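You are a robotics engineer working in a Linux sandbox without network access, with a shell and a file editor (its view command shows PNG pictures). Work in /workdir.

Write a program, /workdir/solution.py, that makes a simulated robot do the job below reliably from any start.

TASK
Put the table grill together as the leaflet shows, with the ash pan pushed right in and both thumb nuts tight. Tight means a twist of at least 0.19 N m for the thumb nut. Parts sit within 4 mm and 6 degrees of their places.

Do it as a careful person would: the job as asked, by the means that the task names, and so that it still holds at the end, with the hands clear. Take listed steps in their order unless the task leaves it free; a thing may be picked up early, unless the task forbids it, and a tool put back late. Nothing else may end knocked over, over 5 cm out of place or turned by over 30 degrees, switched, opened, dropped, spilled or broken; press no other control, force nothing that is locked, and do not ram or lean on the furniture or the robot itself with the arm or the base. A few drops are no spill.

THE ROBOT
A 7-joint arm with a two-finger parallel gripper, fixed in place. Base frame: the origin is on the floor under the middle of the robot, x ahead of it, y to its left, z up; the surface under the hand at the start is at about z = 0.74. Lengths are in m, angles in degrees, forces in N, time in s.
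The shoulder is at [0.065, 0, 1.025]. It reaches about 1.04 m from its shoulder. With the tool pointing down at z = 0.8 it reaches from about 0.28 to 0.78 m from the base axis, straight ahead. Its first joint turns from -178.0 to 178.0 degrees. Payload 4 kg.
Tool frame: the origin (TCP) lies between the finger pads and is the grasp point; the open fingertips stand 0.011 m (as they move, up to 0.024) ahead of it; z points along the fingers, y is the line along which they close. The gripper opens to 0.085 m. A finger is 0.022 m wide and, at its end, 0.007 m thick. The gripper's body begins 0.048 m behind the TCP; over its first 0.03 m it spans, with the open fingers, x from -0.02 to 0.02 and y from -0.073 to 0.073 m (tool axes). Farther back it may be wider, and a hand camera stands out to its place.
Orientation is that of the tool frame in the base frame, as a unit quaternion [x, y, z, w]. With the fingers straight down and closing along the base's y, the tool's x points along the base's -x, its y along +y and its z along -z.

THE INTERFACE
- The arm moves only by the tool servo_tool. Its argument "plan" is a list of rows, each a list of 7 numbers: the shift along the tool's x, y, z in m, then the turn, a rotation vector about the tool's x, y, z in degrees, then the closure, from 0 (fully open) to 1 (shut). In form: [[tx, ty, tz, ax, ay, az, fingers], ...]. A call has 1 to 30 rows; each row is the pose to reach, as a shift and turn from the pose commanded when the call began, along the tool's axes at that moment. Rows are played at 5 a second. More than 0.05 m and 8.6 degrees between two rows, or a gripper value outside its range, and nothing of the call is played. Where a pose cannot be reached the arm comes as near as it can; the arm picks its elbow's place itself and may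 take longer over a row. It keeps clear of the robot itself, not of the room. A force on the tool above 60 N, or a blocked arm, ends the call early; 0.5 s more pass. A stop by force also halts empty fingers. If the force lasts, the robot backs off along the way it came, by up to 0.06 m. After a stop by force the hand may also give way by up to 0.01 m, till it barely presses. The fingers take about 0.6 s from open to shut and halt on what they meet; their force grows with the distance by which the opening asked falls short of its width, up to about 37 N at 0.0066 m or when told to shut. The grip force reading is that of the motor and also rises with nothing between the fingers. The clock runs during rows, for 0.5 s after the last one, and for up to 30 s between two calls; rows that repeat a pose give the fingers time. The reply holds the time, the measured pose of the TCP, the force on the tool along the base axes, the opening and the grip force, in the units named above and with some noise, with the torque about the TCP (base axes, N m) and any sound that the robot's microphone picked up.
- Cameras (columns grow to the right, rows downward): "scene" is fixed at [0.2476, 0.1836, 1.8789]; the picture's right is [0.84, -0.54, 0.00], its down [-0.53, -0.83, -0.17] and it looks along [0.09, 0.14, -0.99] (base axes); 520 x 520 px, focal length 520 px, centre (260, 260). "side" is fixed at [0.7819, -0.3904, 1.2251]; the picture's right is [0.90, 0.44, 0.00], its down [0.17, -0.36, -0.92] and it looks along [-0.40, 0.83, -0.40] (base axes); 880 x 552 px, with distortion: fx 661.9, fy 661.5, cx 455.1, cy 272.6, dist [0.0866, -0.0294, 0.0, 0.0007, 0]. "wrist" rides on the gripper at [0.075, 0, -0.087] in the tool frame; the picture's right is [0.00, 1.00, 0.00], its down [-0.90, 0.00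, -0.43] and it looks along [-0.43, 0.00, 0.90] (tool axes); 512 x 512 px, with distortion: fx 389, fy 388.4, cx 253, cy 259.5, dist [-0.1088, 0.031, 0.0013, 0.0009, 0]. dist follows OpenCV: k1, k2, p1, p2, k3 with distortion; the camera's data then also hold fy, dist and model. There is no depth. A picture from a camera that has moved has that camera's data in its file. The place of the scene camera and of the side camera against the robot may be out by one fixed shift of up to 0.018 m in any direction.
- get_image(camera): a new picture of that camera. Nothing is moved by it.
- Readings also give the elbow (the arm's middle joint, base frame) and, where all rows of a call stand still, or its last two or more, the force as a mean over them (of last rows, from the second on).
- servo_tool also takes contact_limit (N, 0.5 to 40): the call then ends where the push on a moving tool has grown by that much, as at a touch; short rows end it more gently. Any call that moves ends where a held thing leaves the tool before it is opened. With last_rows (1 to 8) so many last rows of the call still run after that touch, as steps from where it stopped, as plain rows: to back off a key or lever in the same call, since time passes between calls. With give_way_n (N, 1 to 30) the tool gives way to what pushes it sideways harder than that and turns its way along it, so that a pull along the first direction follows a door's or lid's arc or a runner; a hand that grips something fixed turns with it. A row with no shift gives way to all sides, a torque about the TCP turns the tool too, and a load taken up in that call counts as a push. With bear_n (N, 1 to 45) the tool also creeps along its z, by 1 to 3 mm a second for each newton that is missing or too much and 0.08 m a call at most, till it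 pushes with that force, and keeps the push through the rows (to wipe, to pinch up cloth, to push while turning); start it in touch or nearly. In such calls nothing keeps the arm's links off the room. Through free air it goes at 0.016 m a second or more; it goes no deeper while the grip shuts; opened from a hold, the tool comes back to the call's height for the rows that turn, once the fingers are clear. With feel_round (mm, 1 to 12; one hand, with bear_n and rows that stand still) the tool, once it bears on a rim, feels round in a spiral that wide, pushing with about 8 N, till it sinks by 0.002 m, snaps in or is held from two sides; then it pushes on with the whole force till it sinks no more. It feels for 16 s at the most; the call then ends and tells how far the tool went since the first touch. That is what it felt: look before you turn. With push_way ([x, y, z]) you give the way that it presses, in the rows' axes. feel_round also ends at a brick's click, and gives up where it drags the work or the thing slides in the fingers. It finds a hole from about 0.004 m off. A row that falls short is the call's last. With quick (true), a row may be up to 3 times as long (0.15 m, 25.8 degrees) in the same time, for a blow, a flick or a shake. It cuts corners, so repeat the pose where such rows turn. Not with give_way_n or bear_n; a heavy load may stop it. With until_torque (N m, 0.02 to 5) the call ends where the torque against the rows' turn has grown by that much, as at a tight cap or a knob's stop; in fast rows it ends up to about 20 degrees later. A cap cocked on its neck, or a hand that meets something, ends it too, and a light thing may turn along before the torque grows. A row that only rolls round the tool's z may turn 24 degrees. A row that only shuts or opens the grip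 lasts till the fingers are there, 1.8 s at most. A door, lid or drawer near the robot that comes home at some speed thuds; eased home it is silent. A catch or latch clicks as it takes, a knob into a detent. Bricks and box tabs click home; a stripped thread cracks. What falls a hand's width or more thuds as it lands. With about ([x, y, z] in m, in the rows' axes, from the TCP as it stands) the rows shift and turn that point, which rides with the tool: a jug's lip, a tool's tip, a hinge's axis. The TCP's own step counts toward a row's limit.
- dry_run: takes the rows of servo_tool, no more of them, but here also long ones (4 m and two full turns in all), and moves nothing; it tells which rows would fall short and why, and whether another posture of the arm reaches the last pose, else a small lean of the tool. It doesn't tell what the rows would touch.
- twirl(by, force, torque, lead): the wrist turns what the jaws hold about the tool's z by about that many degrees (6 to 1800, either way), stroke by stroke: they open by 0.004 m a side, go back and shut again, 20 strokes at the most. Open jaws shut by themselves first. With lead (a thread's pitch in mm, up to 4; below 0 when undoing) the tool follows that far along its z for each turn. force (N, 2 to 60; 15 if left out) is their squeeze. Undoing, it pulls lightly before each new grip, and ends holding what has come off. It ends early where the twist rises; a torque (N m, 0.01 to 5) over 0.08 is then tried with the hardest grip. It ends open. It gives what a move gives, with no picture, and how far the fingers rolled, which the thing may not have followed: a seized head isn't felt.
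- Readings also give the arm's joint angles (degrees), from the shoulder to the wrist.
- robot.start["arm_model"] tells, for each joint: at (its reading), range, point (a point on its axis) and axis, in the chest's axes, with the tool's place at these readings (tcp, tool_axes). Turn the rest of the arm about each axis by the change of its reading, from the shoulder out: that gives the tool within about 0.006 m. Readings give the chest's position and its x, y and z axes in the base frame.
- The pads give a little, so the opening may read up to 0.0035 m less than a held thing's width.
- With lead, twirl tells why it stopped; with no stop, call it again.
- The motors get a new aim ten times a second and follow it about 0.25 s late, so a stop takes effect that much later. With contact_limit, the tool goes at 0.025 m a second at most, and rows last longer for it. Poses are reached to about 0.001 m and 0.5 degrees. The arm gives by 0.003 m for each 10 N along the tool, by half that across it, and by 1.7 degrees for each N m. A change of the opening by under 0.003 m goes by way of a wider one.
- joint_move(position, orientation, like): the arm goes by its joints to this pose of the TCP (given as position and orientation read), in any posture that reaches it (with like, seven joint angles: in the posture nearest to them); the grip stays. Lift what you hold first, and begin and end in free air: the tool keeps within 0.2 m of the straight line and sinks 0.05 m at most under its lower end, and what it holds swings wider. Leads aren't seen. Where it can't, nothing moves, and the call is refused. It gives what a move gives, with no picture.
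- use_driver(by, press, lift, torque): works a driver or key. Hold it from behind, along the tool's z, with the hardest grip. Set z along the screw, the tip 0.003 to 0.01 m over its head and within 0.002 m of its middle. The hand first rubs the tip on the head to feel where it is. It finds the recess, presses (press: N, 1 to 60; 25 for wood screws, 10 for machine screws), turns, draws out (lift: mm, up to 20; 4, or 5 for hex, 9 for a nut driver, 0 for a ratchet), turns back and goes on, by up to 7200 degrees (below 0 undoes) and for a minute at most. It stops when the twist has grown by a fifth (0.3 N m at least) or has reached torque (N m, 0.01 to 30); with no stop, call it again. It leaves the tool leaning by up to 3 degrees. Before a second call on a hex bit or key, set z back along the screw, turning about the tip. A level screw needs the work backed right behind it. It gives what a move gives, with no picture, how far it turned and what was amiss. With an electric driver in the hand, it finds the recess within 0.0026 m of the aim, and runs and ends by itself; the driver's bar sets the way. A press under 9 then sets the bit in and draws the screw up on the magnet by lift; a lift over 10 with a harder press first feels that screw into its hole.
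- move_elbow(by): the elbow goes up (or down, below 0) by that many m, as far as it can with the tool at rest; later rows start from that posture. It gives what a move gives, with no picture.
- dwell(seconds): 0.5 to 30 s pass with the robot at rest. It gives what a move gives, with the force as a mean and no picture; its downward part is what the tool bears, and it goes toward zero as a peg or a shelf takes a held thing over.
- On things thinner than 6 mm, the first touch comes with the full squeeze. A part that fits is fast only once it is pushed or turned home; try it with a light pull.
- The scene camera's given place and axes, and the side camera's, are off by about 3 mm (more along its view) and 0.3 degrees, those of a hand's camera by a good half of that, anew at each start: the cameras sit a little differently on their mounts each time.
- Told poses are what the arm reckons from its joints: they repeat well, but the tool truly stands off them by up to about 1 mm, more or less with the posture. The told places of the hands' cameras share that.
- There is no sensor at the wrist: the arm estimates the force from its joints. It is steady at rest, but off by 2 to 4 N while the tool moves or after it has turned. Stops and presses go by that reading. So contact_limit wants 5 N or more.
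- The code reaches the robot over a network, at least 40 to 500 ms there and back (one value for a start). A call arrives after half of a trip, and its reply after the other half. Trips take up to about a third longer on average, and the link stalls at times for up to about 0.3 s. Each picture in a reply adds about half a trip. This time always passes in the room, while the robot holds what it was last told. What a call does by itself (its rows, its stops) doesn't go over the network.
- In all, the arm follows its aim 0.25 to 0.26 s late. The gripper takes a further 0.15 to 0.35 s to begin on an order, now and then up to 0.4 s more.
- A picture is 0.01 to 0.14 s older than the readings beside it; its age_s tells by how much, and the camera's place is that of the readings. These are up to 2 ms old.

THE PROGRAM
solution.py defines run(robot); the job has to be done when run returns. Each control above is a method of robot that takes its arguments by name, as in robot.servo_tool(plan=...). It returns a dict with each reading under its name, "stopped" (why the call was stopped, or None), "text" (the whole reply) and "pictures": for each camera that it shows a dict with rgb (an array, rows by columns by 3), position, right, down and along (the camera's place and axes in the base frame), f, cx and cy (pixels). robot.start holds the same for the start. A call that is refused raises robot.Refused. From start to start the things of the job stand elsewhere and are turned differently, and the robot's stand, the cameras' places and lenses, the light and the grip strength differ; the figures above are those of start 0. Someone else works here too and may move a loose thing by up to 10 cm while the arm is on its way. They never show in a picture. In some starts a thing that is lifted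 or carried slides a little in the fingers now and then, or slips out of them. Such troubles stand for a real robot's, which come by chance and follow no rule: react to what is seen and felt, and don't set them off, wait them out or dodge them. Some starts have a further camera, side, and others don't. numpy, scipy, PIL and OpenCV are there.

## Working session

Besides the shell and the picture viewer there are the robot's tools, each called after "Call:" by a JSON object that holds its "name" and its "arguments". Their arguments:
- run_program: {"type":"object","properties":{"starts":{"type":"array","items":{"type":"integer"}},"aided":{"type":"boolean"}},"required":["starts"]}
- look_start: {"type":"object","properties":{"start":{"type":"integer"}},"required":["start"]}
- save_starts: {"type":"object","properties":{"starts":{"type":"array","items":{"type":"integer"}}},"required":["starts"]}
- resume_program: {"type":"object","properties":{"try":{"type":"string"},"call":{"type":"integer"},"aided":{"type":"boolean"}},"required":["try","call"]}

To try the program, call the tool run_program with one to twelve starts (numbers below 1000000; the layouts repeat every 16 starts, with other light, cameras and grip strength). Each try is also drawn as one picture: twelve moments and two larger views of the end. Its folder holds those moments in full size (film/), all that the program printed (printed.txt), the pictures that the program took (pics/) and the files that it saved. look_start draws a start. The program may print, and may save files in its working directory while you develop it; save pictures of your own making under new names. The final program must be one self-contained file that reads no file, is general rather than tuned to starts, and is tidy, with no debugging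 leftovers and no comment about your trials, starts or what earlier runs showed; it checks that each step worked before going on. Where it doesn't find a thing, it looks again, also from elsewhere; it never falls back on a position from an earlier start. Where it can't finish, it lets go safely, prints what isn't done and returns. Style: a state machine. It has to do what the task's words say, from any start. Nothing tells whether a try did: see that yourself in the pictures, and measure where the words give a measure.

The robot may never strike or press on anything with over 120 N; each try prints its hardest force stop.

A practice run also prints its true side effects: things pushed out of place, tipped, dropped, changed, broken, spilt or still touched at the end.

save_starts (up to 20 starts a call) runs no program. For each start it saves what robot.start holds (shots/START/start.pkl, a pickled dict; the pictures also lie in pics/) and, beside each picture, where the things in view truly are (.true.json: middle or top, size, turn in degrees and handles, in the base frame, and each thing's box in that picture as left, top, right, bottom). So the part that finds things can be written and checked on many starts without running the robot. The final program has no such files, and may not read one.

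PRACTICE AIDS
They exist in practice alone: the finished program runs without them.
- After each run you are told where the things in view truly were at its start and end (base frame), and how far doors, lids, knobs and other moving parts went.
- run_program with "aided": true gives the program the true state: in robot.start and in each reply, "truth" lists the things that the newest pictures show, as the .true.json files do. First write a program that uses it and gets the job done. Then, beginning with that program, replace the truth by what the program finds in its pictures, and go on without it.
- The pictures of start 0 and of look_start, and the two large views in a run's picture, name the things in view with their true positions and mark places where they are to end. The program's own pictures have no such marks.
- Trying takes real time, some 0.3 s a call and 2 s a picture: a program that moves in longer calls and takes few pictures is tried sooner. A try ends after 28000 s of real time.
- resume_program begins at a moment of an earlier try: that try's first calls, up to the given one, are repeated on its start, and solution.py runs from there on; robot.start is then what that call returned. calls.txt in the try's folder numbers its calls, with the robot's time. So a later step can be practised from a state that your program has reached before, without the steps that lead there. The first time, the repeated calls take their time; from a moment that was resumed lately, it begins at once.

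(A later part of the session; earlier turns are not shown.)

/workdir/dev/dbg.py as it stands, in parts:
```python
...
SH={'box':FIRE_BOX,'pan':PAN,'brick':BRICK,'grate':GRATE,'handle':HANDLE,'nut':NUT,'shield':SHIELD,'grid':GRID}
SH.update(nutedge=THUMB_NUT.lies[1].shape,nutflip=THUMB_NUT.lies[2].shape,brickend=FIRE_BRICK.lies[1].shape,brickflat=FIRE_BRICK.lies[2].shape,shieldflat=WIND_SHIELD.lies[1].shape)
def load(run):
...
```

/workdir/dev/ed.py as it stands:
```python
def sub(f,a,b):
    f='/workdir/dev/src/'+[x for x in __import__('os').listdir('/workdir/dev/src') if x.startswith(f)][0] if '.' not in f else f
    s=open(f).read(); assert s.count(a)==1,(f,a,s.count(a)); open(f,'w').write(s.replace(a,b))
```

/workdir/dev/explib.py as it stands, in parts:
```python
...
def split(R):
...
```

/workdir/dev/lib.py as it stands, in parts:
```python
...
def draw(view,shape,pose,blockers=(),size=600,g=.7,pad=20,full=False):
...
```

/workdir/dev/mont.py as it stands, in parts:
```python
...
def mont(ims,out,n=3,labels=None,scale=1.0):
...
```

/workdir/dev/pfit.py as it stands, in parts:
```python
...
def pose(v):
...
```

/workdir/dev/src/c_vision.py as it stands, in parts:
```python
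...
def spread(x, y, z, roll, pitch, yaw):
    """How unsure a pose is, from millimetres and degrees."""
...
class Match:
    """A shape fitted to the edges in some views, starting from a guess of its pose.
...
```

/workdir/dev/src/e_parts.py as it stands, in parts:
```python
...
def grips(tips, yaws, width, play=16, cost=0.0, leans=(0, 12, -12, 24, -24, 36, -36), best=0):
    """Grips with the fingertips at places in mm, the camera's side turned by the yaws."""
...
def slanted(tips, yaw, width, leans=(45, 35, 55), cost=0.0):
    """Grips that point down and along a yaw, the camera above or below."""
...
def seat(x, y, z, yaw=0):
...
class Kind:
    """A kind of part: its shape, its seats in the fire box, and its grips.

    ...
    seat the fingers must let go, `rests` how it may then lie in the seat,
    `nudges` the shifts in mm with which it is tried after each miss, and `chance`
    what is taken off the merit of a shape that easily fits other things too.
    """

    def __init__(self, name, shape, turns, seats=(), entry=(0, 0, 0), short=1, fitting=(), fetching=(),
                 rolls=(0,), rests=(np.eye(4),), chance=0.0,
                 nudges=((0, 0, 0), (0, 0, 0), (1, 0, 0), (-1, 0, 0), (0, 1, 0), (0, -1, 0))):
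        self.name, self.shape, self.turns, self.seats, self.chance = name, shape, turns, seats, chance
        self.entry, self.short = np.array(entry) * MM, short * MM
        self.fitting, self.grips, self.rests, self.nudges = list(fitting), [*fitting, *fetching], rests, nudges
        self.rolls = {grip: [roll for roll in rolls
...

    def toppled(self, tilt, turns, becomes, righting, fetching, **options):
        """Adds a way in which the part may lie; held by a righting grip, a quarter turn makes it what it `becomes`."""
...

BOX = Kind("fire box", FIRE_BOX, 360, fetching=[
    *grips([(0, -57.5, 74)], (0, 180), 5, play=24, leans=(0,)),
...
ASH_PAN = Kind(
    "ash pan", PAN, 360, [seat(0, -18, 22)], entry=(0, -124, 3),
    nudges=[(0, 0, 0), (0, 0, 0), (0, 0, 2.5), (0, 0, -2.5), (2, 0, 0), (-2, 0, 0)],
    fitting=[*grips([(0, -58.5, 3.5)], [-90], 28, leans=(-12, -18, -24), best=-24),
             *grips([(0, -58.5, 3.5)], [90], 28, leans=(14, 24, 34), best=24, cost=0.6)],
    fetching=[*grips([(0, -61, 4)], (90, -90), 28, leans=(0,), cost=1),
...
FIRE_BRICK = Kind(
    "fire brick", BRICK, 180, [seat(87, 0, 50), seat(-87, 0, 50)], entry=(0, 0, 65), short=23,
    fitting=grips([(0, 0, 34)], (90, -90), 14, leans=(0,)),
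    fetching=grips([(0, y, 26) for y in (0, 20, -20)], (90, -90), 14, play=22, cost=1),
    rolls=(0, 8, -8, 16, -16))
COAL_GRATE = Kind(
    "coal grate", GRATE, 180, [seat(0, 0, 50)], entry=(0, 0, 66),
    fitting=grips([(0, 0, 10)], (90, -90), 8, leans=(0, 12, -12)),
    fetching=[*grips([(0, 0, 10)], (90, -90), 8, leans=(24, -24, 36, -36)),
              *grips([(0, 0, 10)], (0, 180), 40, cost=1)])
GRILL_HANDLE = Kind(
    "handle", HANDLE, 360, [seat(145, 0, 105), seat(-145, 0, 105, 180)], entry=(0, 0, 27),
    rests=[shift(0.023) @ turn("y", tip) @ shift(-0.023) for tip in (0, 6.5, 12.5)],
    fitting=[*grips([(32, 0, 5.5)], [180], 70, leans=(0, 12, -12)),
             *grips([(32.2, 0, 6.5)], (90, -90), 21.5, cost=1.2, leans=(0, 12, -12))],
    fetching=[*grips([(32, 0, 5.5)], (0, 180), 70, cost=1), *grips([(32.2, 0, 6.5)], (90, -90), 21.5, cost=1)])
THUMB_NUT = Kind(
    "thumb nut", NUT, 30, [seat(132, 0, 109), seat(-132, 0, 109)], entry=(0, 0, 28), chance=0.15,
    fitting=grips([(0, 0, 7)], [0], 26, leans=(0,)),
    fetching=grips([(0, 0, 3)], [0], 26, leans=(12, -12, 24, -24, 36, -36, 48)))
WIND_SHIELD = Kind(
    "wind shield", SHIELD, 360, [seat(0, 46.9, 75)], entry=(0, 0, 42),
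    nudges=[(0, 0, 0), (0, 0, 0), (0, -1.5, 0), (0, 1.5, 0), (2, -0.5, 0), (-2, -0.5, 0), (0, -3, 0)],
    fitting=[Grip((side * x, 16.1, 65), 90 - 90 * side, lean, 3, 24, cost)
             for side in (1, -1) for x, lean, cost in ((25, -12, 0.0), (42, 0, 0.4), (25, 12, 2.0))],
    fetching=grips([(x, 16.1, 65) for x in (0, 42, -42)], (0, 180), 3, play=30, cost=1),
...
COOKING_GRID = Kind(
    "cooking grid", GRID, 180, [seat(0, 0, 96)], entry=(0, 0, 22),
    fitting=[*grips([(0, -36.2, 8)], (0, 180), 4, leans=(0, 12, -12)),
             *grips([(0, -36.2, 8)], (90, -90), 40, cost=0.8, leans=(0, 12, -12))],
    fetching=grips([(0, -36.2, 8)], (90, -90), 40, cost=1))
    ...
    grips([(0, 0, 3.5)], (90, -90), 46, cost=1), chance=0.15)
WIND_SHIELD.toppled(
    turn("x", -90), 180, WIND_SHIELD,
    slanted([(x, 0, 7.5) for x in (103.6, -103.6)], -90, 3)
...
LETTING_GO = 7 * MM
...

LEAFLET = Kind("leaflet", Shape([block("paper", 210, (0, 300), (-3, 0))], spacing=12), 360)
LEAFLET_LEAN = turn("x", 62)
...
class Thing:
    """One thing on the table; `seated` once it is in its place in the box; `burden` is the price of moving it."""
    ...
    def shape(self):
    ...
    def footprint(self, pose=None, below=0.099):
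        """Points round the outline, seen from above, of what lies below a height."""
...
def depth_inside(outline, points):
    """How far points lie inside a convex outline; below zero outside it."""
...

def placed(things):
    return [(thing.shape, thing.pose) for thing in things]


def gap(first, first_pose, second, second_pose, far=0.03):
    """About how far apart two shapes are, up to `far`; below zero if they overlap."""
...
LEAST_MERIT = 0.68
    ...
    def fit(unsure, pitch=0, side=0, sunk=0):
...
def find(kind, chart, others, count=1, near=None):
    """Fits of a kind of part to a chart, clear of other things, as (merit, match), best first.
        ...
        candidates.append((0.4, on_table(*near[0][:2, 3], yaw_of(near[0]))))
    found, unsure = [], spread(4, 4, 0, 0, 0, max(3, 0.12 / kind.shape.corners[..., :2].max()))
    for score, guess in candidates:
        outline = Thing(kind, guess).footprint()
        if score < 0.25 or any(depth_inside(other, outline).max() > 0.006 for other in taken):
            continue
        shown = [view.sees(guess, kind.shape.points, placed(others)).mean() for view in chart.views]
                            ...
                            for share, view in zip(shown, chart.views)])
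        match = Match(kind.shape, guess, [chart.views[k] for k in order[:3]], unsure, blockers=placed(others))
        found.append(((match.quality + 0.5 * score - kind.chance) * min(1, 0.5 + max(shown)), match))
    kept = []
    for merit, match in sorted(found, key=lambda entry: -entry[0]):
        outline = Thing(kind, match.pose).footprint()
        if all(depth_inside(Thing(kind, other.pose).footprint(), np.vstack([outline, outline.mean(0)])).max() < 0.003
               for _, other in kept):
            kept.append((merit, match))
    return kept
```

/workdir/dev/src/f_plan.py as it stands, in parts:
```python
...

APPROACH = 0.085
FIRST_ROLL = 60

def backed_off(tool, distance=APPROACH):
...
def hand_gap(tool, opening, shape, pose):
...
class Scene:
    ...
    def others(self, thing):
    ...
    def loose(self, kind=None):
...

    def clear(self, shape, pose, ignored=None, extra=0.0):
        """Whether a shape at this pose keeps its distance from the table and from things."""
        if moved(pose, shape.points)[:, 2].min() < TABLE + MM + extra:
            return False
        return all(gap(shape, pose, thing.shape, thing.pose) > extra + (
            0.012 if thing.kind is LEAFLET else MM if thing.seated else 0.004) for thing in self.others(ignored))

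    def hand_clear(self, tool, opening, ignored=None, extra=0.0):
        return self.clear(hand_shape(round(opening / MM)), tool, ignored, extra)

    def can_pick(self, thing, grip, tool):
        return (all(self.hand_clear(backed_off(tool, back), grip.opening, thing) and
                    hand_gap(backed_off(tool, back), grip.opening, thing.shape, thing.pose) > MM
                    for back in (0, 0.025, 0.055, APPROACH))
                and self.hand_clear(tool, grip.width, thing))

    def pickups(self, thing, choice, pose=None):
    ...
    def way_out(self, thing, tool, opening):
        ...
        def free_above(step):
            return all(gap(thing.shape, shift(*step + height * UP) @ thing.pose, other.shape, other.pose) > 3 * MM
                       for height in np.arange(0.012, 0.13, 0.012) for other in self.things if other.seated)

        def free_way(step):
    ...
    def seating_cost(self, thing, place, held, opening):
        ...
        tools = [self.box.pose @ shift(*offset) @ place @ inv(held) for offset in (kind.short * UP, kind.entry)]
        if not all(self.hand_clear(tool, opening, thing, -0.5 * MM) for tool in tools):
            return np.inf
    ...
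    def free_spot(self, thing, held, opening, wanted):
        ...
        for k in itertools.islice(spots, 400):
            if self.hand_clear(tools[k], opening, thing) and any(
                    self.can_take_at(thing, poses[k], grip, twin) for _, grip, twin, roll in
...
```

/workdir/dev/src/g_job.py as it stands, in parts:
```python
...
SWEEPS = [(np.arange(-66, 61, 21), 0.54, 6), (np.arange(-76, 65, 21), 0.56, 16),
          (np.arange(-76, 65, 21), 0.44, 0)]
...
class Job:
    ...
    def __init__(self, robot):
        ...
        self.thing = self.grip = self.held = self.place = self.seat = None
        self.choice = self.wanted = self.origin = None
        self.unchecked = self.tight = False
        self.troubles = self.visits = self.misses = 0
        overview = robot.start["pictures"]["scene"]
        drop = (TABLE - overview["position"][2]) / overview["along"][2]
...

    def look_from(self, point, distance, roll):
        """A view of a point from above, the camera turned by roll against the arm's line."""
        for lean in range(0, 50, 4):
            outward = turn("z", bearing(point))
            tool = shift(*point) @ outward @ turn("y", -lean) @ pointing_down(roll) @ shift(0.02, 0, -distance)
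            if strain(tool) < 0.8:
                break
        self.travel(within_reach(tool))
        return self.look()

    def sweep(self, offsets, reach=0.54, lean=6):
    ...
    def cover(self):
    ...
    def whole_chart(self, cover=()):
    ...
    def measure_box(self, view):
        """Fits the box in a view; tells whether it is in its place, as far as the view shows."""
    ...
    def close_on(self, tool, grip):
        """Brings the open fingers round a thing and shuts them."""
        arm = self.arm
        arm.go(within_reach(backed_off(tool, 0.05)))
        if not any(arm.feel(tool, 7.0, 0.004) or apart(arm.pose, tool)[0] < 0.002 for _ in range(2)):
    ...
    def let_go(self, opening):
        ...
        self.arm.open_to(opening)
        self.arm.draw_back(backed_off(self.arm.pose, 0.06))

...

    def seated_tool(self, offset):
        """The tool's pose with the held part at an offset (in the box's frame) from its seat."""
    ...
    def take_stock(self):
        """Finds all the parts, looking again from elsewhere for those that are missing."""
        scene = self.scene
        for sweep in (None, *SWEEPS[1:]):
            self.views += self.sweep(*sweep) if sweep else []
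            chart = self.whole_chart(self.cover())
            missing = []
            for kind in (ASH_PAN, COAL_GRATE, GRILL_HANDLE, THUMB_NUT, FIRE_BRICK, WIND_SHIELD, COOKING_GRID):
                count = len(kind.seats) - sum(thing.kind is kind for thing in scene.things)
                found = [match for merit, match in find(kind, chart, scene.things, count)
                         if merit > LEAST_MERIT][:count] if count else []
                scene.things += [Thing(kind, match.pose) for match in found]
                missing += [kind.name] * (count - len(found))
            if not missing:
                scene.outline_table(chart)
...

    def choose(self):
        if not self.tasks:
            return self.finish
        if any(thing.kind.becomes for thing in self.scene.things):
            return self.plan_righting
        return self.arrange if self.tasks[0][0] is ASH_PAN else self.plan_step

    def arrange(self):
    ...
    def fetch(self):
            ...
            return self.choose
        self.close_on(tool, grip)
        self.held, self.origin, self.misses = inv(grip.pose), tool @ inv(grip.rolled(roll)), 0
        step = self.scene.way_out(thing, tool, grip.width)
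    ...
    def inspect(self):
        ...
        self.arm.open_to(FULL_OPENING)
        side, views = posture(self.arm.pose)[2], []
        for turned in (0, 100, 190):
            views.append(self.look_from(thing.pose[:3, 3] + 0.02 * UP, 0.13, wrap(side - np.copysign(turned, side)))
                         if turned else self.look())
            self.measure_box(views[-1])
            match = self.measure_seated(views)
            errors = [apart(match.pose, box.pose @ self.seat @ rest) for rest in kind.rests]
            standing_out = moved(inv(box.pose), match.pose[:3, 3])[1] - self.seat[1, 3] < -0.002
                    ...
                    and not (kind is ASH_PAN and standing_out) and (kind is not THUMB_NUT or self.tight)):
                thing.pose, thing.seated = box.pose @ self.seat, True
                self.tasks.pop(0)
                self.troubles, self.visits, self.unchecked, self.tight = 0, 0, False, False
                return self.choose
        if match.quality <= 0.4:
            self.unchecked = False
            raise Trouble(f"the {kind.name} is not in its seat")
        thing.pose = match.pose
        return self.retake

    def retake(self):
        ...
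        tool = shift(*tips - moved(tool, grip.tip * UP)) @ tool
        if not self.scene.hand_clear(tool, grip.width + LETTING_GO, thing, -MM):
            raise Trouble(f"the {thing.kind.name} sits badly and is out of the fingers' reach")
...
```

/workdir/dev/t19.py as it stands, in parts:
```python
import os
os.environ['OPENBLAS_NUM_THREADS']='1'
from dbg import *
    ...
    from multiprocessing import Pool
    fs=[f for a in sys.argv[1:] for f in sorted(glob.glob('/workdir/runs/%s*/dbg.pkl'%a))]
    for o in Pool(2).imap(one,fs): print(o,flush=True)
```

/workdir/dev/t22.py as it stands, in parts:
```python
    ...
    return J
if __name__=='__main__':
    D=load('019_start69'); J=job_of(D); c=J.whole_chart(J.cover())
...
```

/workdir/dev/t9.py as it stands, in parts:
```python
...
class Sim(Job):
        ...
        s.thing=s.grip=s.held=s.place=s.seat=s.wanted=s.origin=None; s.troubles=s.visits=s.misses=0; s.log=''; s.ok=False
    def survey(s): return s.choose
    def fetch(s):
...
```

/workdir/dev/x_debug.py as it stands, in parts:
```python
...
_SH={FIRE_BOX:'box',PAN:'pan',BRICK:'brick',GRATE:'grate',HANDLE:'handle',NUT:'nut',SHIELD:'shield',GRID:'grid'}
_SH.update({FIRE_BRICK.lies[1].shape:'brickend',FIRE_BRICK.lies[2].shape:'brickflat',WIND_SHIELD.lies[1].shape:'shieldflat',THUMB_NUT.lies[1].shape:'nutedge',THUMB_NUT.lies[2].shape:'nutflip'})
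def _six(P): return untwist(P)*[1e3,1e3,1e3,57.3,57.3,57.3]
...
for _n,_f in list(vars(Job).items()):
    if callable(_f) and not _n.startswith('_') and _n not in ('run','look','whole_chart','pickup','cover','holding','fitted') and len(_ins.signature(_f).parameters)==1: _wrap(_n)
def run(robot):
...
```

```bash
cd /workdir/dev; tail -qn1 ../runs/019*/trace.txt | cut -c1-60; python3 - <<'E'
from ed import *
# overlap helper, second starts
sub('e_','''def placed(things):''','''def overlap(first, second):
    """How deep two convex outlines reach into each other."""
    return max(depth_inside(a, np.vstack([b, b.mean(0)])).max() for a, b in ((first, second), (second, first)))


def placed(things):''')
sub('e_','''        outline = Thing(kind, guess).footprint()
        if score < 0.25 or any(depth_inside(other, outline).max() > 0.006 for other in taken):
            continue''','''        if score < 0.25 or any(overlap(other, Thing(kind, guess).footprint()) > 0.006 for other in taken):
            continue''')
sub('e_','''        match = Match(kind.shape, guess, [chart.views[k] for k in order[:3]], unsure, blockers=placed(others))
        found.append''','''        fit = functools.partial(Match, kind.shape, views=[chart.views[k] for k in order[:3]], unsure=unsure,
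                                blockers=placed(others))
        match = fit(guess)
        if match.quality < 0.45 < score:
            match = max([match, *(fit(guess @ shift(*side * lengthwise)) for side in (-1, 1))],
                        key=lambda option: option.quality)
        found.append''')
sub('e_','''    found, unsure = [], spread(4, 4, 0, 0, 0, max(3, 0.12 / kind.shape.corners[..., :2].max()))
''','''    extent = kind.shape.corners.max((0, 1))[:2]
    unsure, lengthwise = spread(4, 4, 0, 0, 0, max(3, 0.12 / extent.max())), 0.009 * np.eye(2)[extent.argmax()]
    found = []
''')
sub('e_','''        outline = Thing(kind, match.pose).footprint()
        if all(depth_inside(Thing(kind, other.pose).footprint(), np.vstack([outline, outline.mean(0)])).max() < 0.003
               for _, other in kept):
            kept''','''        outline = Thing(kind, match.pose).footprint()
        if all(overlap(outline, Thing(kind, other.pose).footprint()) < 0.003 for _, other in kept):
            kept''')
E
cat > t23.py <<'E'
import os
os.environ['OPENBLAS_NUM_THREADS']='1'
from t22 import *
cv2.setNumThreads(1)
def one(f):
    D=pickle.load(open(f,'rb')); 
    try: J=job_of(D)
    except Exception as e: return f+repr(e)
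    c=J.whole_chart(J.cover()); out=f.split('/')[-2]
    for kind in (ASH_PAN, COAL_GRATE, GRILL_HANDLE, THUMB_NUT, FIRE_BRICK, WIND_SHIELD, COOKING_GRID):
        n=len(kind.seats); F=find(kind,c,J.scene.things,n); J.scene.things+=[Thing(kind,m.pose) for _,m in F[:n]]
        out+=' %s %s|%s'%(kind.name[-4:],'%.2f'%min(m for m,_ in F[:n]) if len(F)>=n else 'NONE','%.2f'%F[n][0] if len(F)>n else '-   ')
    return out
if __name__=='__main__':
    from multiprocessing import Pool
    fs=[f for a in sys.argv[1:] for f in sorted(glob.glob('/workdir/runs/%s*/dbg.pkl'%a))]
    for o in Pool(2).imap(one,fs): print(o,flush=True)
E
time python3 t23.py 019 014
```

```text
1033.0 END real 1538 cpu 102 err [ 0.5   1.6  -3.22  0.08  0
1142.3 END real 1672 cpu 89 err [ 1.64  0.91 -1.43 -0.05  0.
  51.0 STATE arrange  place None grip 
1156.4 END real 1723 cpu 119 err [ 1.55 -0.98  0.33 -0.12  0
 996.2 END real 1509 cpu 89 err [ 0.32 -0.57 -3.32 -0.02  0.
1142.3 END real 1692 cpu 106 err [-1.3  -0.63  5.19  0.06  0
 407.4 END real 840 cpu 178 err [-1.37 -0.3   0.75 -0.08  0.
1016.5 END real 1533 cpu 89 err [-0.72  0.46 -1.07 -0.15 -0.
1108.6 END real 1606 cpu 107 err [ 0.23  1.57 -1.21 -0.12  0
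1148.2 END real 1616 cpu 124 err [-1.21 -0.77  2.94  0.13 -0
 693.9 END real 1114 cpu 124 err [-1.48  0.65  1.42  0.1   0
  59.6 STATE arrange  place None grip 
019_start135  pan 1.19|-    rate 1.18|0.69 ndle 1.05|0.51  nut 0.79|0.42 rick 1.15|0.77 ield 0.87|0.45 grid 0.91|-   
019_start64  pan 1.26|0.72 rate 1.23|0.72 ndle 1.05|0.47  nut 0.85|0.38 rick 1.04|0.48 ield 1.05|0.64 grid 0.83|-   
019_start66  pan 1.09|0.58 rate 1.22|0.70 ndle 1.09|0.48  nut 0.95|0.41 rick 1.04|0.48 ield 0.97|0.34 grid 0.91|-   
019_start67  pan 1.26|0.60 rate 1.22|0.68 ndle 0.98|0.46  nut 0.91|0.32 rick 0.98|0.54 ield 0.79|0.42 grid 0.89|-   
019_start68  pan 1.14|0.60 rate 1.16|0.67 ndle 1.03|0.46  nut 0.87|0.46 rick 0.99|0.49 ield 0.92|0.52 grid 0.84|-   
019_start69  pan 1.01|0.54 rate 1.03|0.63 ndle 0.92|0.42  nut 0.86|0.41 rick 0.53|-    ield 0.71|0.36 grid 0.71|-   
019_start70  pan 1.22|0.62 rate 1.19|0.65 ndle 1.10|0.43  nut 0.74|0.34 rick 0.99|0.53 ield 1.00|0.62 grid 0.94|-   
019_start72  pan 1.12|0.56 rate 1.17|0.73 ndle 1.01|0.41  nut 0.85|0.31 rick 1.00|0.73 ield 0.89|0.41 grid 0.87|-   
019_start73  pan 1.08|0.56 rate 1.15|0.67 ndle 0.89|0.43  nut 0.77|0.43 rick 0.90|0.42 ield 0.86|0.37 grid 0.86|-   
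019_start74  pan 1.03|0.48 rate 1.16|0.63 ndle 1.01|0.49  nut 0.78|0.47 rick 0.98|0.45 ield 0.83|0.57 grid 0.75|-   
014_start48  pan 1.27|0.76 rate 1.26|0.76 ndle 1.10|0.52  nut 0.80|0.46 rick 1.03|0.54 ield 0.98|0.57 grid 0.94|-   
014_start51  pan 1.16|0.60 rate 1.16|0.72 ndle 0.94|0.52  nut 0.88|0.38 rick 0.98|0.78 ield 0.89|0.49 grid 0.79|-   
014_start52  pan 1.00|0.55 rate 1.09|0.65 ndle 0.90|0.44  nut 0.84|0.42 rick 0.94|0.52 ield 0.76|0.44 grid 0.80|-   
014_start53  pan 1.20|0.60 rate 1.29|0.78 ndle 1.14|0.49  nut 0.98|0.47 rick 1.11|0.54 ield 0.88|0.47 grid 0.89|-   
014_start54  pan 1.18|0.58 rate 1.19|0.65 ndle 0.96|0.41  nut 0.60|0.34 rick 1.01|0.49 ield 0.92|0.53 grid 0.83|-   
/workdir/runs/014_start55/dbg.pklIndexError('list index out of range')
014_start57  pan 1.20|0.71 rate 1.33|0.79 ndle 1.07|0.44  nut 0.86|0.48 rick 1.05|0.52 ield 1.04|0.47 grid 0.94|-   
014_start59  pan 1.12|0.65 rate 1.16|0.59 ndle 1.03|0.53  nut 0.89|0.40 rick 1.07|0.43 ield 0.77|0.41 grid 0.84|-   
014_start60  pan 1.12|0.48 rate 1.14|0.58 ndle 0.92|0.47  nut 0.91|0.45 rick 0.69|0.35 ield 0.79|0.46 grid 0.78|-   
014_start61  pan 1.13|0.62 rate 1.23|0.63 ndle 1.02|0.41  nut 0.91|0.40 rick 0.98|0.51 ield 0.85|0.43 grid 0.79|-   
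014_start62  pan 1.16|0.65 rate 1.21|0.78 ndle 0.96|0.43  nut 0.75|0.29 rick 0.86|0.54 ield 0.84|0.50 grid 0.94|-   
014_start63  pan 1.03|0.54 rate 1.04|0.71 ndle 0.82|0.42  nut 0.87|0.37 rick 0.94|0.66 ield 0.84|0.40 grid 0.78|-   
real	3m10.701s
user	6m10.254s
sys	0m2.600s
```

```bash
cd /workdir/dev; cat > /tmp/a.py <<'E'
import sys; sys.path.insert(0,'/workdir/dev')
from t22 import *
ims=[]
for r in ('019_start69','014_start60'):
    D=load(r); J=job_of(D); c=J.whole_chart(J.cover())
    for kind in (ASH_PAN, COAL_GRATE, GRILL_HANDLE, THUMB_NUT):
        n=len(kind.seats); F=find(kind,c,J.scene.things,n); J.scene.things+=[Thing(kind,m.pose) for _,m in F[:n]]
    _mi=Match.__init__
    def mi(s,shape,guess,views,*a,**k):
        _mi(s,shape,guess,views,*a,**k); s.views=views; print('  ',xyy(guess),xyy(s.pose),'%.2f'%s.quality,s.count,[v.id for v in views])
    Match.__init__=mi
    print(c.search(stencil_of(BRICK),4,180) and [(round(float(s),2),xyy(p)) for s,p in c.search(stencil_of(BRICK),6,180)])
    F=find(FIRE_BRICK,c,J.scene.things,2); Match.__init__=_mi
    print([(round(m,2),xyy(k.pose)) for m,k in F])
    m=F[1][1]; ims+=[draw(v,BRICK,m.pose,size=400,pad=40) for v in m.views]
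mont(ims,'/tmp/m0.png',3)
E
python3 /tmp/a.py
```

```text
[(0.76, array([451.5, 615.6,   0. ,   9. ])), (0.74, array([439.5, 611.6,   0. ,   9. ])), (0.65, array([  7.5, 663.6,   0. ,   0. ])), (0.58, array([311.5, -24.4,   0. , 171. ])), (0.56, array([387.5,   7.6,   0. , 171. ])), (0.51, array([ 67.5, 707.6,   0. ,  90. ]))]
   [451.5 615.6   0.    9. ] [454.43 617.12   0.     9.61] 0.61 334 [1, 0, 2]
   [439.5 611.6   0.    9. ] [445.55 614.66   0.     9.61] 0.28 334 [1, 0, 2]
   [440.91 602.71   0.     9.  ] [441.3  605.76  -0.     8.94] 0.15 334 [1, 0, 2]
   [438.09 620.49   0.     9.  ] [445.48 614.92   0.     9.45] 0.28 334 [1, 0, 2]
   [387.5   7.6   0.  171. ] [384.68   6.4    0.   172.34] 0.25 448 [8, 9, 4]
   [388.91  16.49   0.   171.  ] [385.55  12.97   0.   172.5 ] 0.23 452 [8, 9, 4]
   [386.09  -1.29   0.   171.  ] [383.3   -3.83   0.   172.37] 0.20 447 [8, 9, 4]
   [443.5 619.6   0.   36. ] [443.99 613.39   0.    33.83] 0.22 334 [1, 0, 2]
   [435.5 607.6   0.   36. ] [433.78 609.77  -0.    37.44] 0.26 334 [1, 0, 2]
   [443.5 615.6   0.  162. ] [442.73 615.3    0.   165.2 ] 0.16 352 [1, 0, 2]
[(np.float64(0.99), array([454.43, 617.12,   0.  ,   9.61])), (np.float64(0.53), array([384.68,   6.4 ,   0.  , 172.34]))]
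[(0.8, array([ 433.2, -277. ,    0. ,   36. ])), (0.7, array([433.2, 363. ,   0. ,  90. ])), (0.55, array([-46.8, 679. ,   0. ,   0. ])), (0.54, array([ 477.2, -141. ,    0. ,  171. ])), (0.52, array([409.2, 595. ,   0. ,  81. ])), (0.5, array([ 13.2, 679. ,   0. ,   9. ]))]
   [ 433.2 -277.     0.    36. ] [ 433.18 -276.87   -0.     32.01] 0.29 352 [6, 5, 4]
   [ 438.49 -284.28    0.     36.  ] [ 437.62 -283.94    0.     32.02] 0.22 361 [6, 5, 4]
   [ 427.91 -269.72    0.     36.  ] [ 432.25 -275.31   -0.     32.12] 0.28 351 [6, 5, 4]
   [433.2 363.    0.   90. ] [432.33 362.98   0.    91.98] 0.54 473 [2, 1, 3]
   [345.2 -45.    0.  171. ] [338.42 -45.23   0.   170.96] 0.08 216 [8, 4, 5]
   [346.61 -36.11   0.   171.  ] [339.65 -34.     0.   169.98] 0.06 177 [8, 4, 5]
   [343.79 -53.89   0.   171.  ] [337.01 -51.74   0.   171.23] 0.10 192 [8, 4, 5]
   [357.2 -25.    0.  171. ] [354.3  -26.7    0.   177.35] 0.09 357 [8, 4, 3]
   [358.61 -16.11   0.   171.  ] [355.83 -16.26   0.   171.92] 0.06 371 [8, 4, 3]
   [355.79 -33.89   0.   171.  ] [354.03 -32.08  -0.   172.55] 0.08 362 [8, 4, 3]
   [341.2 -65.    0.    9. ] [332.47 -66.62   0.     3.5 ] 0.13 197 [8, 4, 5]
[(np.float64(0.9), array([432.33, 362.98,   0.  ,  91.98])), (np.float64(0.69), array([ 433.18, -276.87,   -0.  ,   32.01])), (np.float64(0.35), array([332.47, -66.62,   0.  ,   3.5 ])), (np.float64(0.32), array([354.3 , -26.7 ,   0.  , 177.35]))]
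```

View /tmp/m0.png

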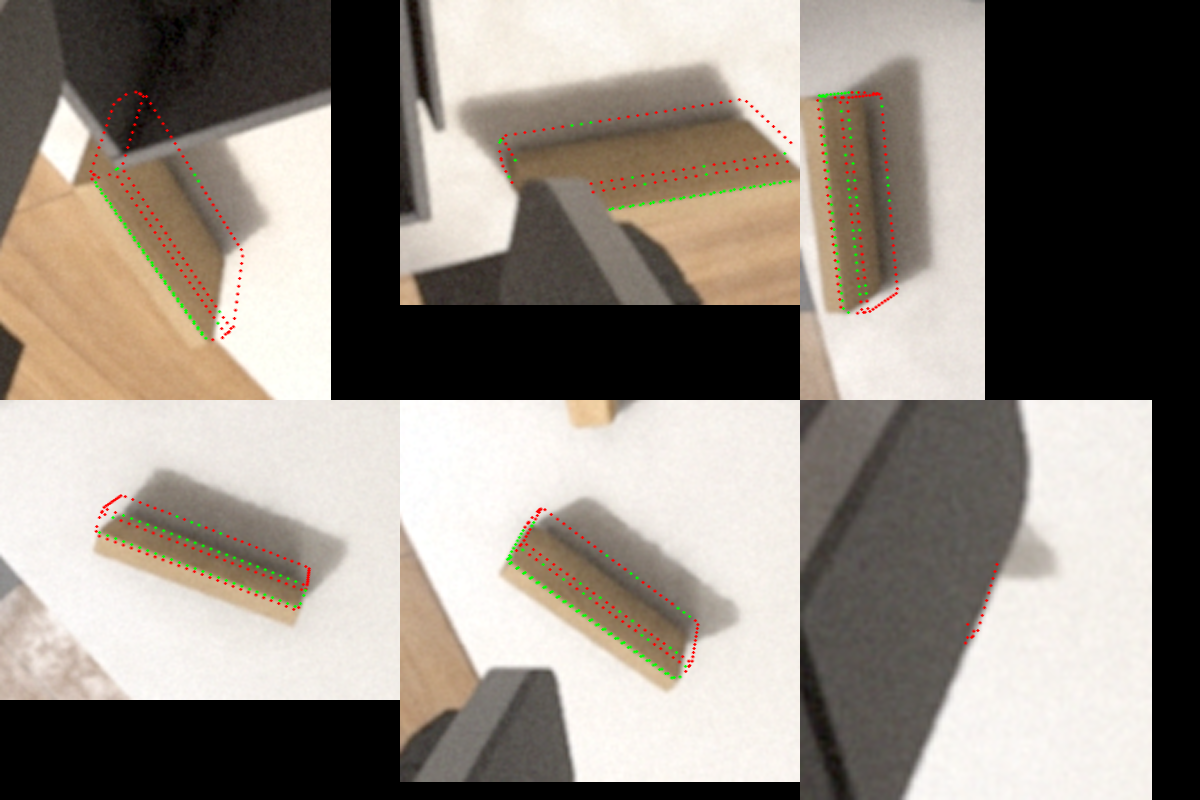

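```bash
cd /workdir/dev; python3 - <<'E'
from ed import *
sub('e_','''        fit = functools.partial(Match, kind.shape, views=[chart.views[k] for k in order[:3]], unsure=unsure,
                                blockers=placed(others))
        match = fit(guess)
        if match.quality < 0.45 < score:
            match = max([match, *(fit(guess @ shift(*side * lengthwise)) for side in (-1, 1))],
                        key=lambda option: option.quality)
''','''        fit = functools.partial(Match, kind.shape, views=[chart.views[k] for k in order[:3]], blockers=placed(others))
        match = fit(guess, unsure=spread(4, 4, 0, 0, 0, swing))
        if match.quality < 0.45 < score:
            match = max(match, fit(match.pose, unsure=spread(8, 8, 0, 0, 0, swing / 2)), key=lambda one: one.quality)
''')
sub('e_','''    extent = kind.shape.corners.max((0, 1))[:2]
    unsure, lengthwise = spread(4, 4, 0, 0, 0, max(3, 0.12 / extent.max())), 0.009 * np.eye(2)[extent.argmax()]
    found = []
''','''    found, swing = [], max(3, 0.12 / kind.shape.corners[..., :2].max())
''')
E
sed -i 's/swing))$/turned))/; s/swing \/ 2/turned \/ 2/; s/found, swing =/found, turned =/' src/e_parts.py; grep -n "turned" src/e_parts.py; python3 /tmp/a.py
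```

```text
26:    """Grips with the fingertips at places in mm, the camera's side turned by the yaws."""
179:        """Takes the likeliest twin of a pose: the least turned, and a newly fallen top away from the old place."""
184:            turned = min(apart(own, old)[1] for old in Thing(kind.upright, self.pose @ self.kind.own_frame).twins())
185:            return turned - 20 * np.sign(own[:2, 2] @ (twin - self.pose)[:2, 3])
270:    found, turned = [], max(3, 0.12 / kind.shape.corners[..., :2].max())
278:        match = fit(guess, unsure=spread(4, 4, 0, 0, 0, turned))
280:            match = max(match, fit(match.pose, unsure=spread(8, 8, 0, 0, 0, turned / 2)), key=lambda one: one.quality)
[(0.76, array([451.5, 615.6,   0. ,   9. ])), (0.74, array([439.5, 611.6,   0. ,   9. ])), (0.65, array([  7.5, 663.6,   0. ,   0. ])), (0.58, array([311.5, -24.4,   0. , 171. ])), (0.56, array([387.5,   7.6,   0. , 171. ])), (0.51, array([ 67.5, 707.6,   0. ,  90. ]))]
   [451.5 615.6   0.    9. ] [454.43 617.12   0.     9.61] 0.61 334 [1, 0, 2]
   [439.5 611.6   0.    9. ] [445.55 614.66   0.     9.61] 0.28 334 [1, 0, 2]
   [445.55 614.66   0.     9.61] [454.43 617.14   0.     9.61] 0.61 334 [1, 0, 2]
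   [387.5   7.6   0.  171. ] [384.68   6.4    0.   172.34] 0.25 448 [8, 9, 4]
   [384.68   6.4    0.   172.34] [374.82   5.85   0.   172.27] 0.52 411 [8, 9, 4]
   [443.5 619.6   0.   36. ] [443.99 613.39   0.    33.83] 0.22 334 [1, 0, 2]
   [435.5 607.6   0.   36. ] [433.78 609.77  -0.    37.44] 0.26 334 [1, 0, 2]
   [443.5 615.6   0.  162. ] [442.73 615.3    0.   165.2 ] 0.16 352 [1, 0, 2]
[(np.float64(0.99), array([454.43, 617.12,   0.  ,   9.61])), (np.float64(0.8), array([374.82,   5.85,   0.  , 172.27]))]
[(0.8, array([ 433.2, -277. ,    0. ,   36. ])), (0.7, array([433.2, 363. ,   0. ,  90. ])), (0.55, array([-46.8, 679. ,   0. ,   0. ])), (0.54, array([ 477.2, -141. ,    0. ,  171. ])), (0.52, array([409.2, 595. ,   0. ,  81. ])), (0.5, array([ 13.2, 679. ,   0. ,   9. ]))]
   [ 433.2 -277.     0.    36. ] [ 433.18 -276.87   -0.     32.01] 0.29 352 [6, 5, 4]
   [ 433.18 -276.87   -0.     32.01] [ 425.65 -283.26    0.     32.01] 0.72 337 [6, 5, 4]
   [433.2 363.    0.   90. ] [432.33 362.98   0.    91.98] 0.54 473 [2, 1, 3]
   [345.2 -45.    0.  171. ] [338.42 -45.23   0.   170.96] 0.08 216 [8, 4, 5]
   [338.42 -45.23   0.   170.96] [336.74 -51.37   0.   171.42] 0.09 184 [8, 4, 5]
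   [357.2 -25.    0.  171. ] [354.3  -26.7    0.   177.35] 0.09 357 [8, 4, 3]
   [354.3  -26.7    0.   177.35] [350.81 -17.05  -0.   178.18] 0.07 300 [8, 4, 3]
   [341.2 -65.    0.    9. ] [332.47 -66.62   0.     3.5 ] 0.13 197 [8, 4, 5]
[(np.float64(1.12), array([ 425.65, -283.26,    0.  ,   32.01])), (np.float64(0.9), array([432.33, 362.98,   0.  ,  91.98])), (np.float64(0.35), array([332.47, -66.62,   0.  ,   3.5 ])), (np.float64(0.32), array([354.3 , -26.7 ,   0.  , 177.35]))]
```

```bash
cd /workdir/dev; python3 - <<'E'
from ed import *
sub('e_',"if match.quality < 0.45 < score:","if match.quality < 0.55 and score > 0.4:")
# closer look at doubtful finds
sub('g_','''        scene = self.scene
        for sweep in (None, *SWEEPS[1:]):
            self.views += self.sweep(*sweep) if sweep else []
            chart = self.whole_chart(self.cover())
            missing = []
            for kind in (ASH_PAN, COAL_GRATE, GRILL_HANDLE, THUMB_NUT, FIRE_BRICK, WIND_SHIELD, COOKING_GRID):
                count = len(kind.seats) - sum(thing.kind is kind for thing in scene.things)
                found = [match for merit, match in find(kind, chart, scene.things, count)
                         if merit > LEAST_MERIT][:count] if count else []
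                scene.things += [Thing(kind, match.pose) for match in found]
                missing += [kind.name] * (count - len(found))
''','''        scene, doubtful = self.scene, []
        for sweep in (None, *SWEEPS[1:]):
            self.views += [self.look_from(point, 0.2, roll) for point in doubtful for roll in (70, -20)]
            self.views += self.sweep(*sweep) if sweep else []
            chart = self.whole_chart(self.cover())
            missing, doubtful = [], []
            for kind in (ASH_PAN, COAL_GRATE, GRILL_HANDLE, THUMB_NUT, FIRE_BRICK, WIND_SHIELD, COOKING_GRID):
                count = len(kind.seats) - len(scene.loose(kind))
                found = find(kind, chart, scene.things, count)[:count] if count else []
                scene.things += [Thing(kind, match.pose) for merit, match in found if merit > LEAST_MERIT]
                doubtful += [match.pose[:3, 3] for merit, match in found if merit <= LEAST_MERIT]
                missing += [kind.name] * (len(kind.seats) - len(scene.loose(kind)))
''')
# berth
sub('e_','''    `nudges` the shifts in mm with which it is tried after each miss, and `chance`
    what is taken off the merit of a shape that easily fits other things too.
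''','''    `nudges` the shifts in mm with which it is tried after each miss, `chance` what
    is taken off the merit of a shape that easily fits other things too, and `berth`
    how far the hand keeps from it in passing.
''')
sub('e_','''                 rolls=(0,), rests=(np.eye(4),), chance=0.0,
''','''                 rolls=(0,), rests=(np.eye(4),), chance=0.0, berth=4,
''')
sub('e_','''        self.entry, self.short = np.array(entry) * MM, short * MM
''','''        self.entry, self.short, self.berth = np.array(entry) * MM, short * MM, berth * MM
''')
sub('e_','''BOX = Kind("fire box", FIRE_BOX, 360, fetching=[''','''BOX = Kind("fire box", FIRE_BOX, 360, berth=2, fetching=[''')
sub('e_','''spacing=12), 360)''','''spacing=12), 360, berth=12)''')
sub('e_','''seat(-145, 0, 105, 180)], entry=(0, 0, 27),''','''seat(-145, 0, 105, 180)], entry=(0, 0, 27), berth=6,''')
sub('f_','''    def clear(self, shape, pose, ignored=None, extra=0.0):
        """Whether a shape at this pose keeps its distance from the table and from things."""
        if moved(pose, shape.points)[:, 2].min() < TABLE + MM + extra:
            return False
        return all(gap(shape, pose, thing.shape, thing.pose) > extra + (
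            0.012 if thing.kind is LEAFLET else MM if thing.seated else 0.004) for thing in self.others(ignored))

    def hand_clear(self, tool, opening, ignored=None, extra=0.0):
        return self.clear(hand_shape(round(opening / MM)), tool, ignored, extra)

    def can_pick(self, thing, grip, tool):
        return (all(self.hand_clear(backed_off(tool, back), grip.opening, thing) and
                    hand_gap(backed_off(tool, back), grip.opening, thing.shape, thing.pose) > MM
                    for back in (0, 0.025, 0.055, APPROACH))
                and self.hand_clear(tool, grip.width, thing))
''','''    def clear(self, shape, pose, ignored=None, extra=0.0, fitting=False):
        """Whether a shape at this pose keeps its distance from the table and from things; less so when fitting."""
        if moved(pose, shape.points)[:, 2].min() < TABLE + MM + extra:
            return False
        return all(gap(shape, pose, thing.shape, thing.pose) > extra + (
            MM if fitting and thing.seated else thing.kind.berth) for thing in self.others(ignored))

    def hand_clear(self, tool, opening, ignored=None, extra=0.0, fitting=False):
        return self.clear(hand_shape(round(opening / MM)), tool, ignored, extra, fitting)

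    def hand_can_rise(self, tool, opening):
        """Whether nothing of the grill hangs over the hand."""
        return all(hand_gap(raised(tool, height), opening, other.shape, other.pose) > other.kind.berth
                   for height in np.arange(0.02, 0.13, 0.02) for other in self.things if other.seated)

    def can_pick(self, thing, grip, tool):
        return (all(self.hand_clear(backed_off(tool, back), grip.opening, thing) and
                    hand_gap(backed_off(tool, back), grip.opening, thing.shape, thing.pose) > MM
                    for back in (0, 0.025, 0.055, APPROACH))
                and self.hand_clear(tool, grip.width, thing) and self.hand_can_rise(backed_off(tool), grip.opening))

    def can_set_down(self, thing, tool, opening):
        """Whether the hand can come down to a pose, open and draw back."""
        return (all(self.hand_clear(backed_off(tool, back), opening, thing) for back in (0, 0.03, RETREAT))
                and all(self.hand_can_rise(pose, opening) for pose in (tool, backed_off(tool, RETREAT))))
''')
sub('f_','''APPROACH = 0.085
''','''APPROACH, RETREAT = 0.085, 0.06
''')
sub('f_','''            return all(gap(thing.shape, shift(*step + height * UP) @ thing.pose, other.shape, other.pose) > 3 * MM
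                       for height in np.arange(0.012, 0.13, 0.012) for other in self.things if other.seated)
''','''            return self.hand_can_rise(shift(*step) @ tool, opening) and all(
                gap(thing.shape, shift(*step + height * UP) @ thing.pose, other.shape, other.pose) > other.kind.berth
                for height in np.arange(0.012, 0.13, 0.012) for other in self.things if other.seated)
''')
sub('f_','''self.hand_clear(tool, opening, thing, -0.5 * MM) for tool in tools''','''self.hand_clear(tool, opening, thing, -0.5 * MM, True) for tool in tools''')
sub('f_','''            if self.hand_clear(tools[k], opening, thing) and any(''','''            if self.can_set_down(thing, tools[k], opening) and any(''')
sub('g_','''self.arm.draw_back(backed_off(self.arm.pose, 0.06))''','''self.arm.draw_back(backed_off(self.arm.pose, RETREAT))''')
sub('g_','''grip.width + LETTING_GO, thing, -MM):''','''grip.width + LETTING_GO, thing, -MM, True):''')
# handle lies
sub('e_','''WIND_SHIELD.toppled(
''','''HANDLE_ON_BACK = GRILL_HANDLE.toppled(
    turn("y", 90), 360, GRILL_HANDLE, slanted([(-1.5, 0, 5)], 180, 70),
    grips([(-10, 0, 66)], (90, -90), 4, play=22, cost=1, leans=(0, 20, -20)), chance=0.05)
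GRILL_HANDLE.toppled(
    turn("y", 180), 360, HANDLE_ON_BACK, slanted([(-32.5, 0, 5)], 180, 70),
    grips([(-32.3, 0, 5)], (0, 180), 70, cost=1), chance=0.05)
WIND_SHIELD.toppled(
''')
sub('/workdir/dev/x_debug.py',"THUMB_NUT.lies[2].shape:'nutflip'}","THUMB_NUT.lies[2].shape:'nutflip',GRILL_HANDLE.lies[1].shape:'handleback',GRILL_HANDLE.lies[2].shape:'handleflip'}")
sub('/workdir/dev/dbg.py',"SH.update(","SH.update(handleback=GRILL_HANDLE.lies[1].shape,handleflip=GRILL_HANDLE.lies[2].shape,")
E
grep -n "hand_clear\|\.clear(" src/*.py | cut -c1-170
```

```text
src/f_plan.py:109:    def hand_clear(self, tool, opening, ignored=None, extra=0.0, fitting=False):
src/f_plan.py:110:        return self.clear(hand_shape(round(opening / MM)), tool, ignored, extra, fitting)
src/f_plan.py:118:        return (all(self.hand_clear(backed_off(tool, back), grip.opening, thing) and
src/f_plan.py:121:                and self.hand_clear(tool, grip.width, thing) and self.hand_can_rise(backed_off(tool), grip.opening))
src/f_plan.py:125:        return (all(self.hand_clear(backed_off(tool, back), opening, thing) for back in (0, 0.03, RETREAT))
src/f_plan.py:153:            return all(strain(move @ tool) < 1 and self.hand_clear(move @ tool, opening, thing, -MM)
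src/f_plan.py:154:                       and self.clear(thing.shape, move @ thing.pose, thing)
src/f_plan.py:166:        if not all(self.hand_clear(tool, opening, thing, -0.5 * MM, True) for tool in tools):
src/f_plan.py:310:                    self.hand_clear(tool, grip.opening, self.box) for tool in tools[::4]):
src/f_plan.py:317:            return all(self.hand_clear(tool, opening, thing, extra) and
src/f_plan.py:318:                       (held is None or self.clear(thing.shape, tool @ held, thing, extra)) for tool in way)
src/g_job.py:475:        if not self.scene.hand_clear(tool, grip.width + LETTING_GO, thing, -MM, True):
```

```bash
cd /workdir/dev; python3 - <<'E'
from ed import *
sub('e_',"entry=(0, 0, 27), berth=6,","entry=(0, 0, 27), berth=9,")
sub('g_','''        self.choice = self.wanted = self.origin = None
        self.unchecked = self.tight = False
        self.troubles = self.visits = self.misses = 0
''','''        self.choice = self.wanted = self.origin = self.last_checked = None
        self.unchecked = self.tight = False
        self.fits = {}
        self.troubles = self.visits = self.misses = 0
''')
sub('g_','''    def look_from(self, point, distance, roll):
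        """A view of a point from above, the camera turned by roll against the arm's line."""
        for lean in range(0, 50, 4):
            outward = turn("z", bearing(point))
            tool = shift(*point) @ outward @ turn("y", -lean) @ pointing_down(roll) @ shift(0.02, 0, -distance)
            if strain(tool) < 0.8:
                break
        self.travel(within_reach(tool))
        return self.look()
''','''    def hover(self, point, distance, roll):
        """Aims the camera at a point from above, turned by roll against the arm's line."""
        for lean in range(0, 50, 4):
            outward = turn("z", bearing(point))
            tool = shift(*point) @ outward @ turn("y", -lean) @ pointing_down(roll) @ shift(0.02, 0, -distance)
            if strain(tool) < 0.8:
                break
        self.travel(within_reach(tool))

    def look_from(self, point, distance, roll):
        self.hover(point, distance, roll)
        return self.look()
''')
sub('g_','''    def choose(self):
        if not self.tasks:
            return self.finish
        if any(thing.kind.becomes for thing in self.scene.things):
            return self.plan_righting
        return self.arrange if self.tasks[0][0] is ASH_PAN else self.plan_step
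''','''    def relied_on(self):
        """The loosely sitting part that must be in its seat before the next step, or at the end."""
        if not self.tasks:
            return WIND_SHIELD, 0
        kind, index = self.tasks[0]
        return (GRILL_HANDLE, index) if kind is THUMB_NUT else None

    def choose(self):
        if any(thing.kind.becomes for thing in self.scene.things):
            return self.plan_righting
        if self.relied_on() not in (None, self.last_checked):
            return self.review
        if not self.tasks:
            return self.finish
        return self.arrange if self.tasks[0][0] is ASH_PAN else self.plan_step
''')
sub('g_','''        self.close_on(tool, grip)
        self.held, self.origin, self.misses = ''','''        self.last_checked = None
        self.close_on(tool, grip)
        self.held, self.origin, self.misses = ''')
sub('g_','''        side, views = posture(self.arm.pose)[2], []
        for turned in (0, 100, 190):
            views.append(self.look_from(thing.pose[:3, 3] + 0.02 * UP, 0.13, wrap(side - np.copysign(turned, side)))
                         if turned else self.look())
            self.measure_box(views[-1])
''','''        side, views = posture(self.arm.pose)[2], []
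        for roll in wrap(side - np.copysign([0, 100, 190], side)):
            if views:
                self.hover(thing.pose[:3, 3] + 0.02 * UP, 0.13, roll)
            views.append(self.look())
            self.measure_box(views[-1])
''')
sub('g_','''                thing.pose, thing.seated = box.pose @ self.seat, True
                self.tasks.pop(0)
                self.troubles, self.visits, self.unchecked, self.tight = 0, 0, False, False
                return self.choose
        if match.quality <= 0.4:
            self.unchecked = False
            raise Trouble(f"the {kind.name} is not in its seat")
        thing.pose = match.pose
        return self.retake
''','''                return self.tick_off(roll)
        if match.quality <= 0.4:
            self.unchecked = False
            raise Trouble(f"the {kind.name} is not in its seat")
        thing.pose = match.pose
        return self.retake

    def review(self):
        """Goes back to a part that may have been jolted since it was fitted, to inspect it again."""
        self.tasks.insert(0, self.relied_on())
        self.thing, self.grip, self.seat, roll = self.fits[self.tasks[0]]
        self.thing.seated, self.unchecked, self.place, self.origin = False, True, self.tasks[0][1], None
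        self.arm.open_to(FULL_OPENING)
        self.hover(self.thing.pose[:3, 3] + 0.02 * UP, 0.13, roll)
        return self.inspect
''')
sub('g_','''    def seated_tool(self, offset):''','''    def tick_off(self, roll):
        """Counts the part as fitted, and notes from which side that was seen."""
        self.thing.pose, self.thing.seated = self.scene.box.pose @ self.seat, True
        self.last_checked, self.unchecked, self.tight = self.tasks.pop(0), False, False
        if self.last_checked not in self.fits:
            self.troubles = self.visits = 0
        self.fits[self.last_checked] = self.thing, self.grip, self.seat, roll
        return self.choose

    def seated_tool(self, offset):''')
sub('g_','''        arm = self.arm
        if self.scene.table is None:''','''        arm, self.last_checked = self.arm, None
        if self.scene.table is None:''')
sub('/workdir/dev/x_debug.py',"'holding','fitted')","'holding','fitted','relied_on')")
sub('/workdir/dev/t9.py',"    def survey(s)","    def relied_on(s): return None\n    last_checked=None\n    def survey(s)")
E
(time V=1 python3 t9.py 0) 2>&1 | cut -c1-200
```

```text
16 0 ok 3s  [ pan0 l0 4cm]   r r r n n     ir-16 g
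17 0 ok 3s  [rate0 l0 28cm] BOX[ -12  -12 -120] g2   r r r n n     i [grid0 l24 12cm] g
19 0 ok 2s  BOX[ 6  3 30] g0   r r r n n     ir-16 g
18 0 ok 5s  [ndle0 l0 14cm] BOX[  -3  -12 -100] g2   r [rick0 l24 12cm] r r n n     i [grid0 l36 14cm] g
21 0 ok 1s    r rr-8 r n n     i g
20 0 ok 4s  BOX[  -6   -6 -150] g2   r r r n n   [ nut0 l-12 1cm]   [ield0 l0 22cm] i g
22 0 ok 3s  BOX[  3   0 -40] g0   r r r n n     i g
23 0 ok 3s  BOX[ -3  -6 -30] g0   r rr8 r n n   [ nut0 l-24 5cm]   [ield0 l12 9cm] i g
25 0 ok 5s  [ndle0 l0 32cm] BOX[ 0 -6 20] g0 [ pan0 l0 3cm]   r [rick0 l24 20cm] r r n n     i g
24 0 ok 5s  [ndle0 l0 21cm] BOX[  -6   -3 -140] g2 [ pan0 l0 1cm]   r r r n [ndle0 l-36 7cm] n     i g
26 0 ok 3s  [ndle0 l-24 32cm] BOX[-12  -9 -20] g0   r rr-8 r n n   [ nut0 l-24 7cm]   [ield0 l36 10cm] i g
27 0 ok 5s  [ pan0 l0 3cm] BOX[   6   -9 -130] g0   r r r n n   [ nut0 l-36 8cm]   [ield0 l0 21cm] i [grid0 l36 14cm] g
28 0 ok 2s  BOX[  0   0 -10] g0   r r r n n     ir-8 [grid0 l36 15cm] g
30 0 ok 2s    r r r n n     i g
29 0 ok 3s  BOX[ 0 -3 60] g0   r [rick0 l12 9cm] r r n n   [ nut0 l12 4cm]   i [grid0 l24 15cm] g
31 0 ok 3s  BOX[ 6 -6 20] g0   r r r n n   [ nut0 l-24 4cm]   ir16 g

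real	0m29.045s
user	0m49.333s
sys	0m4.951s
```

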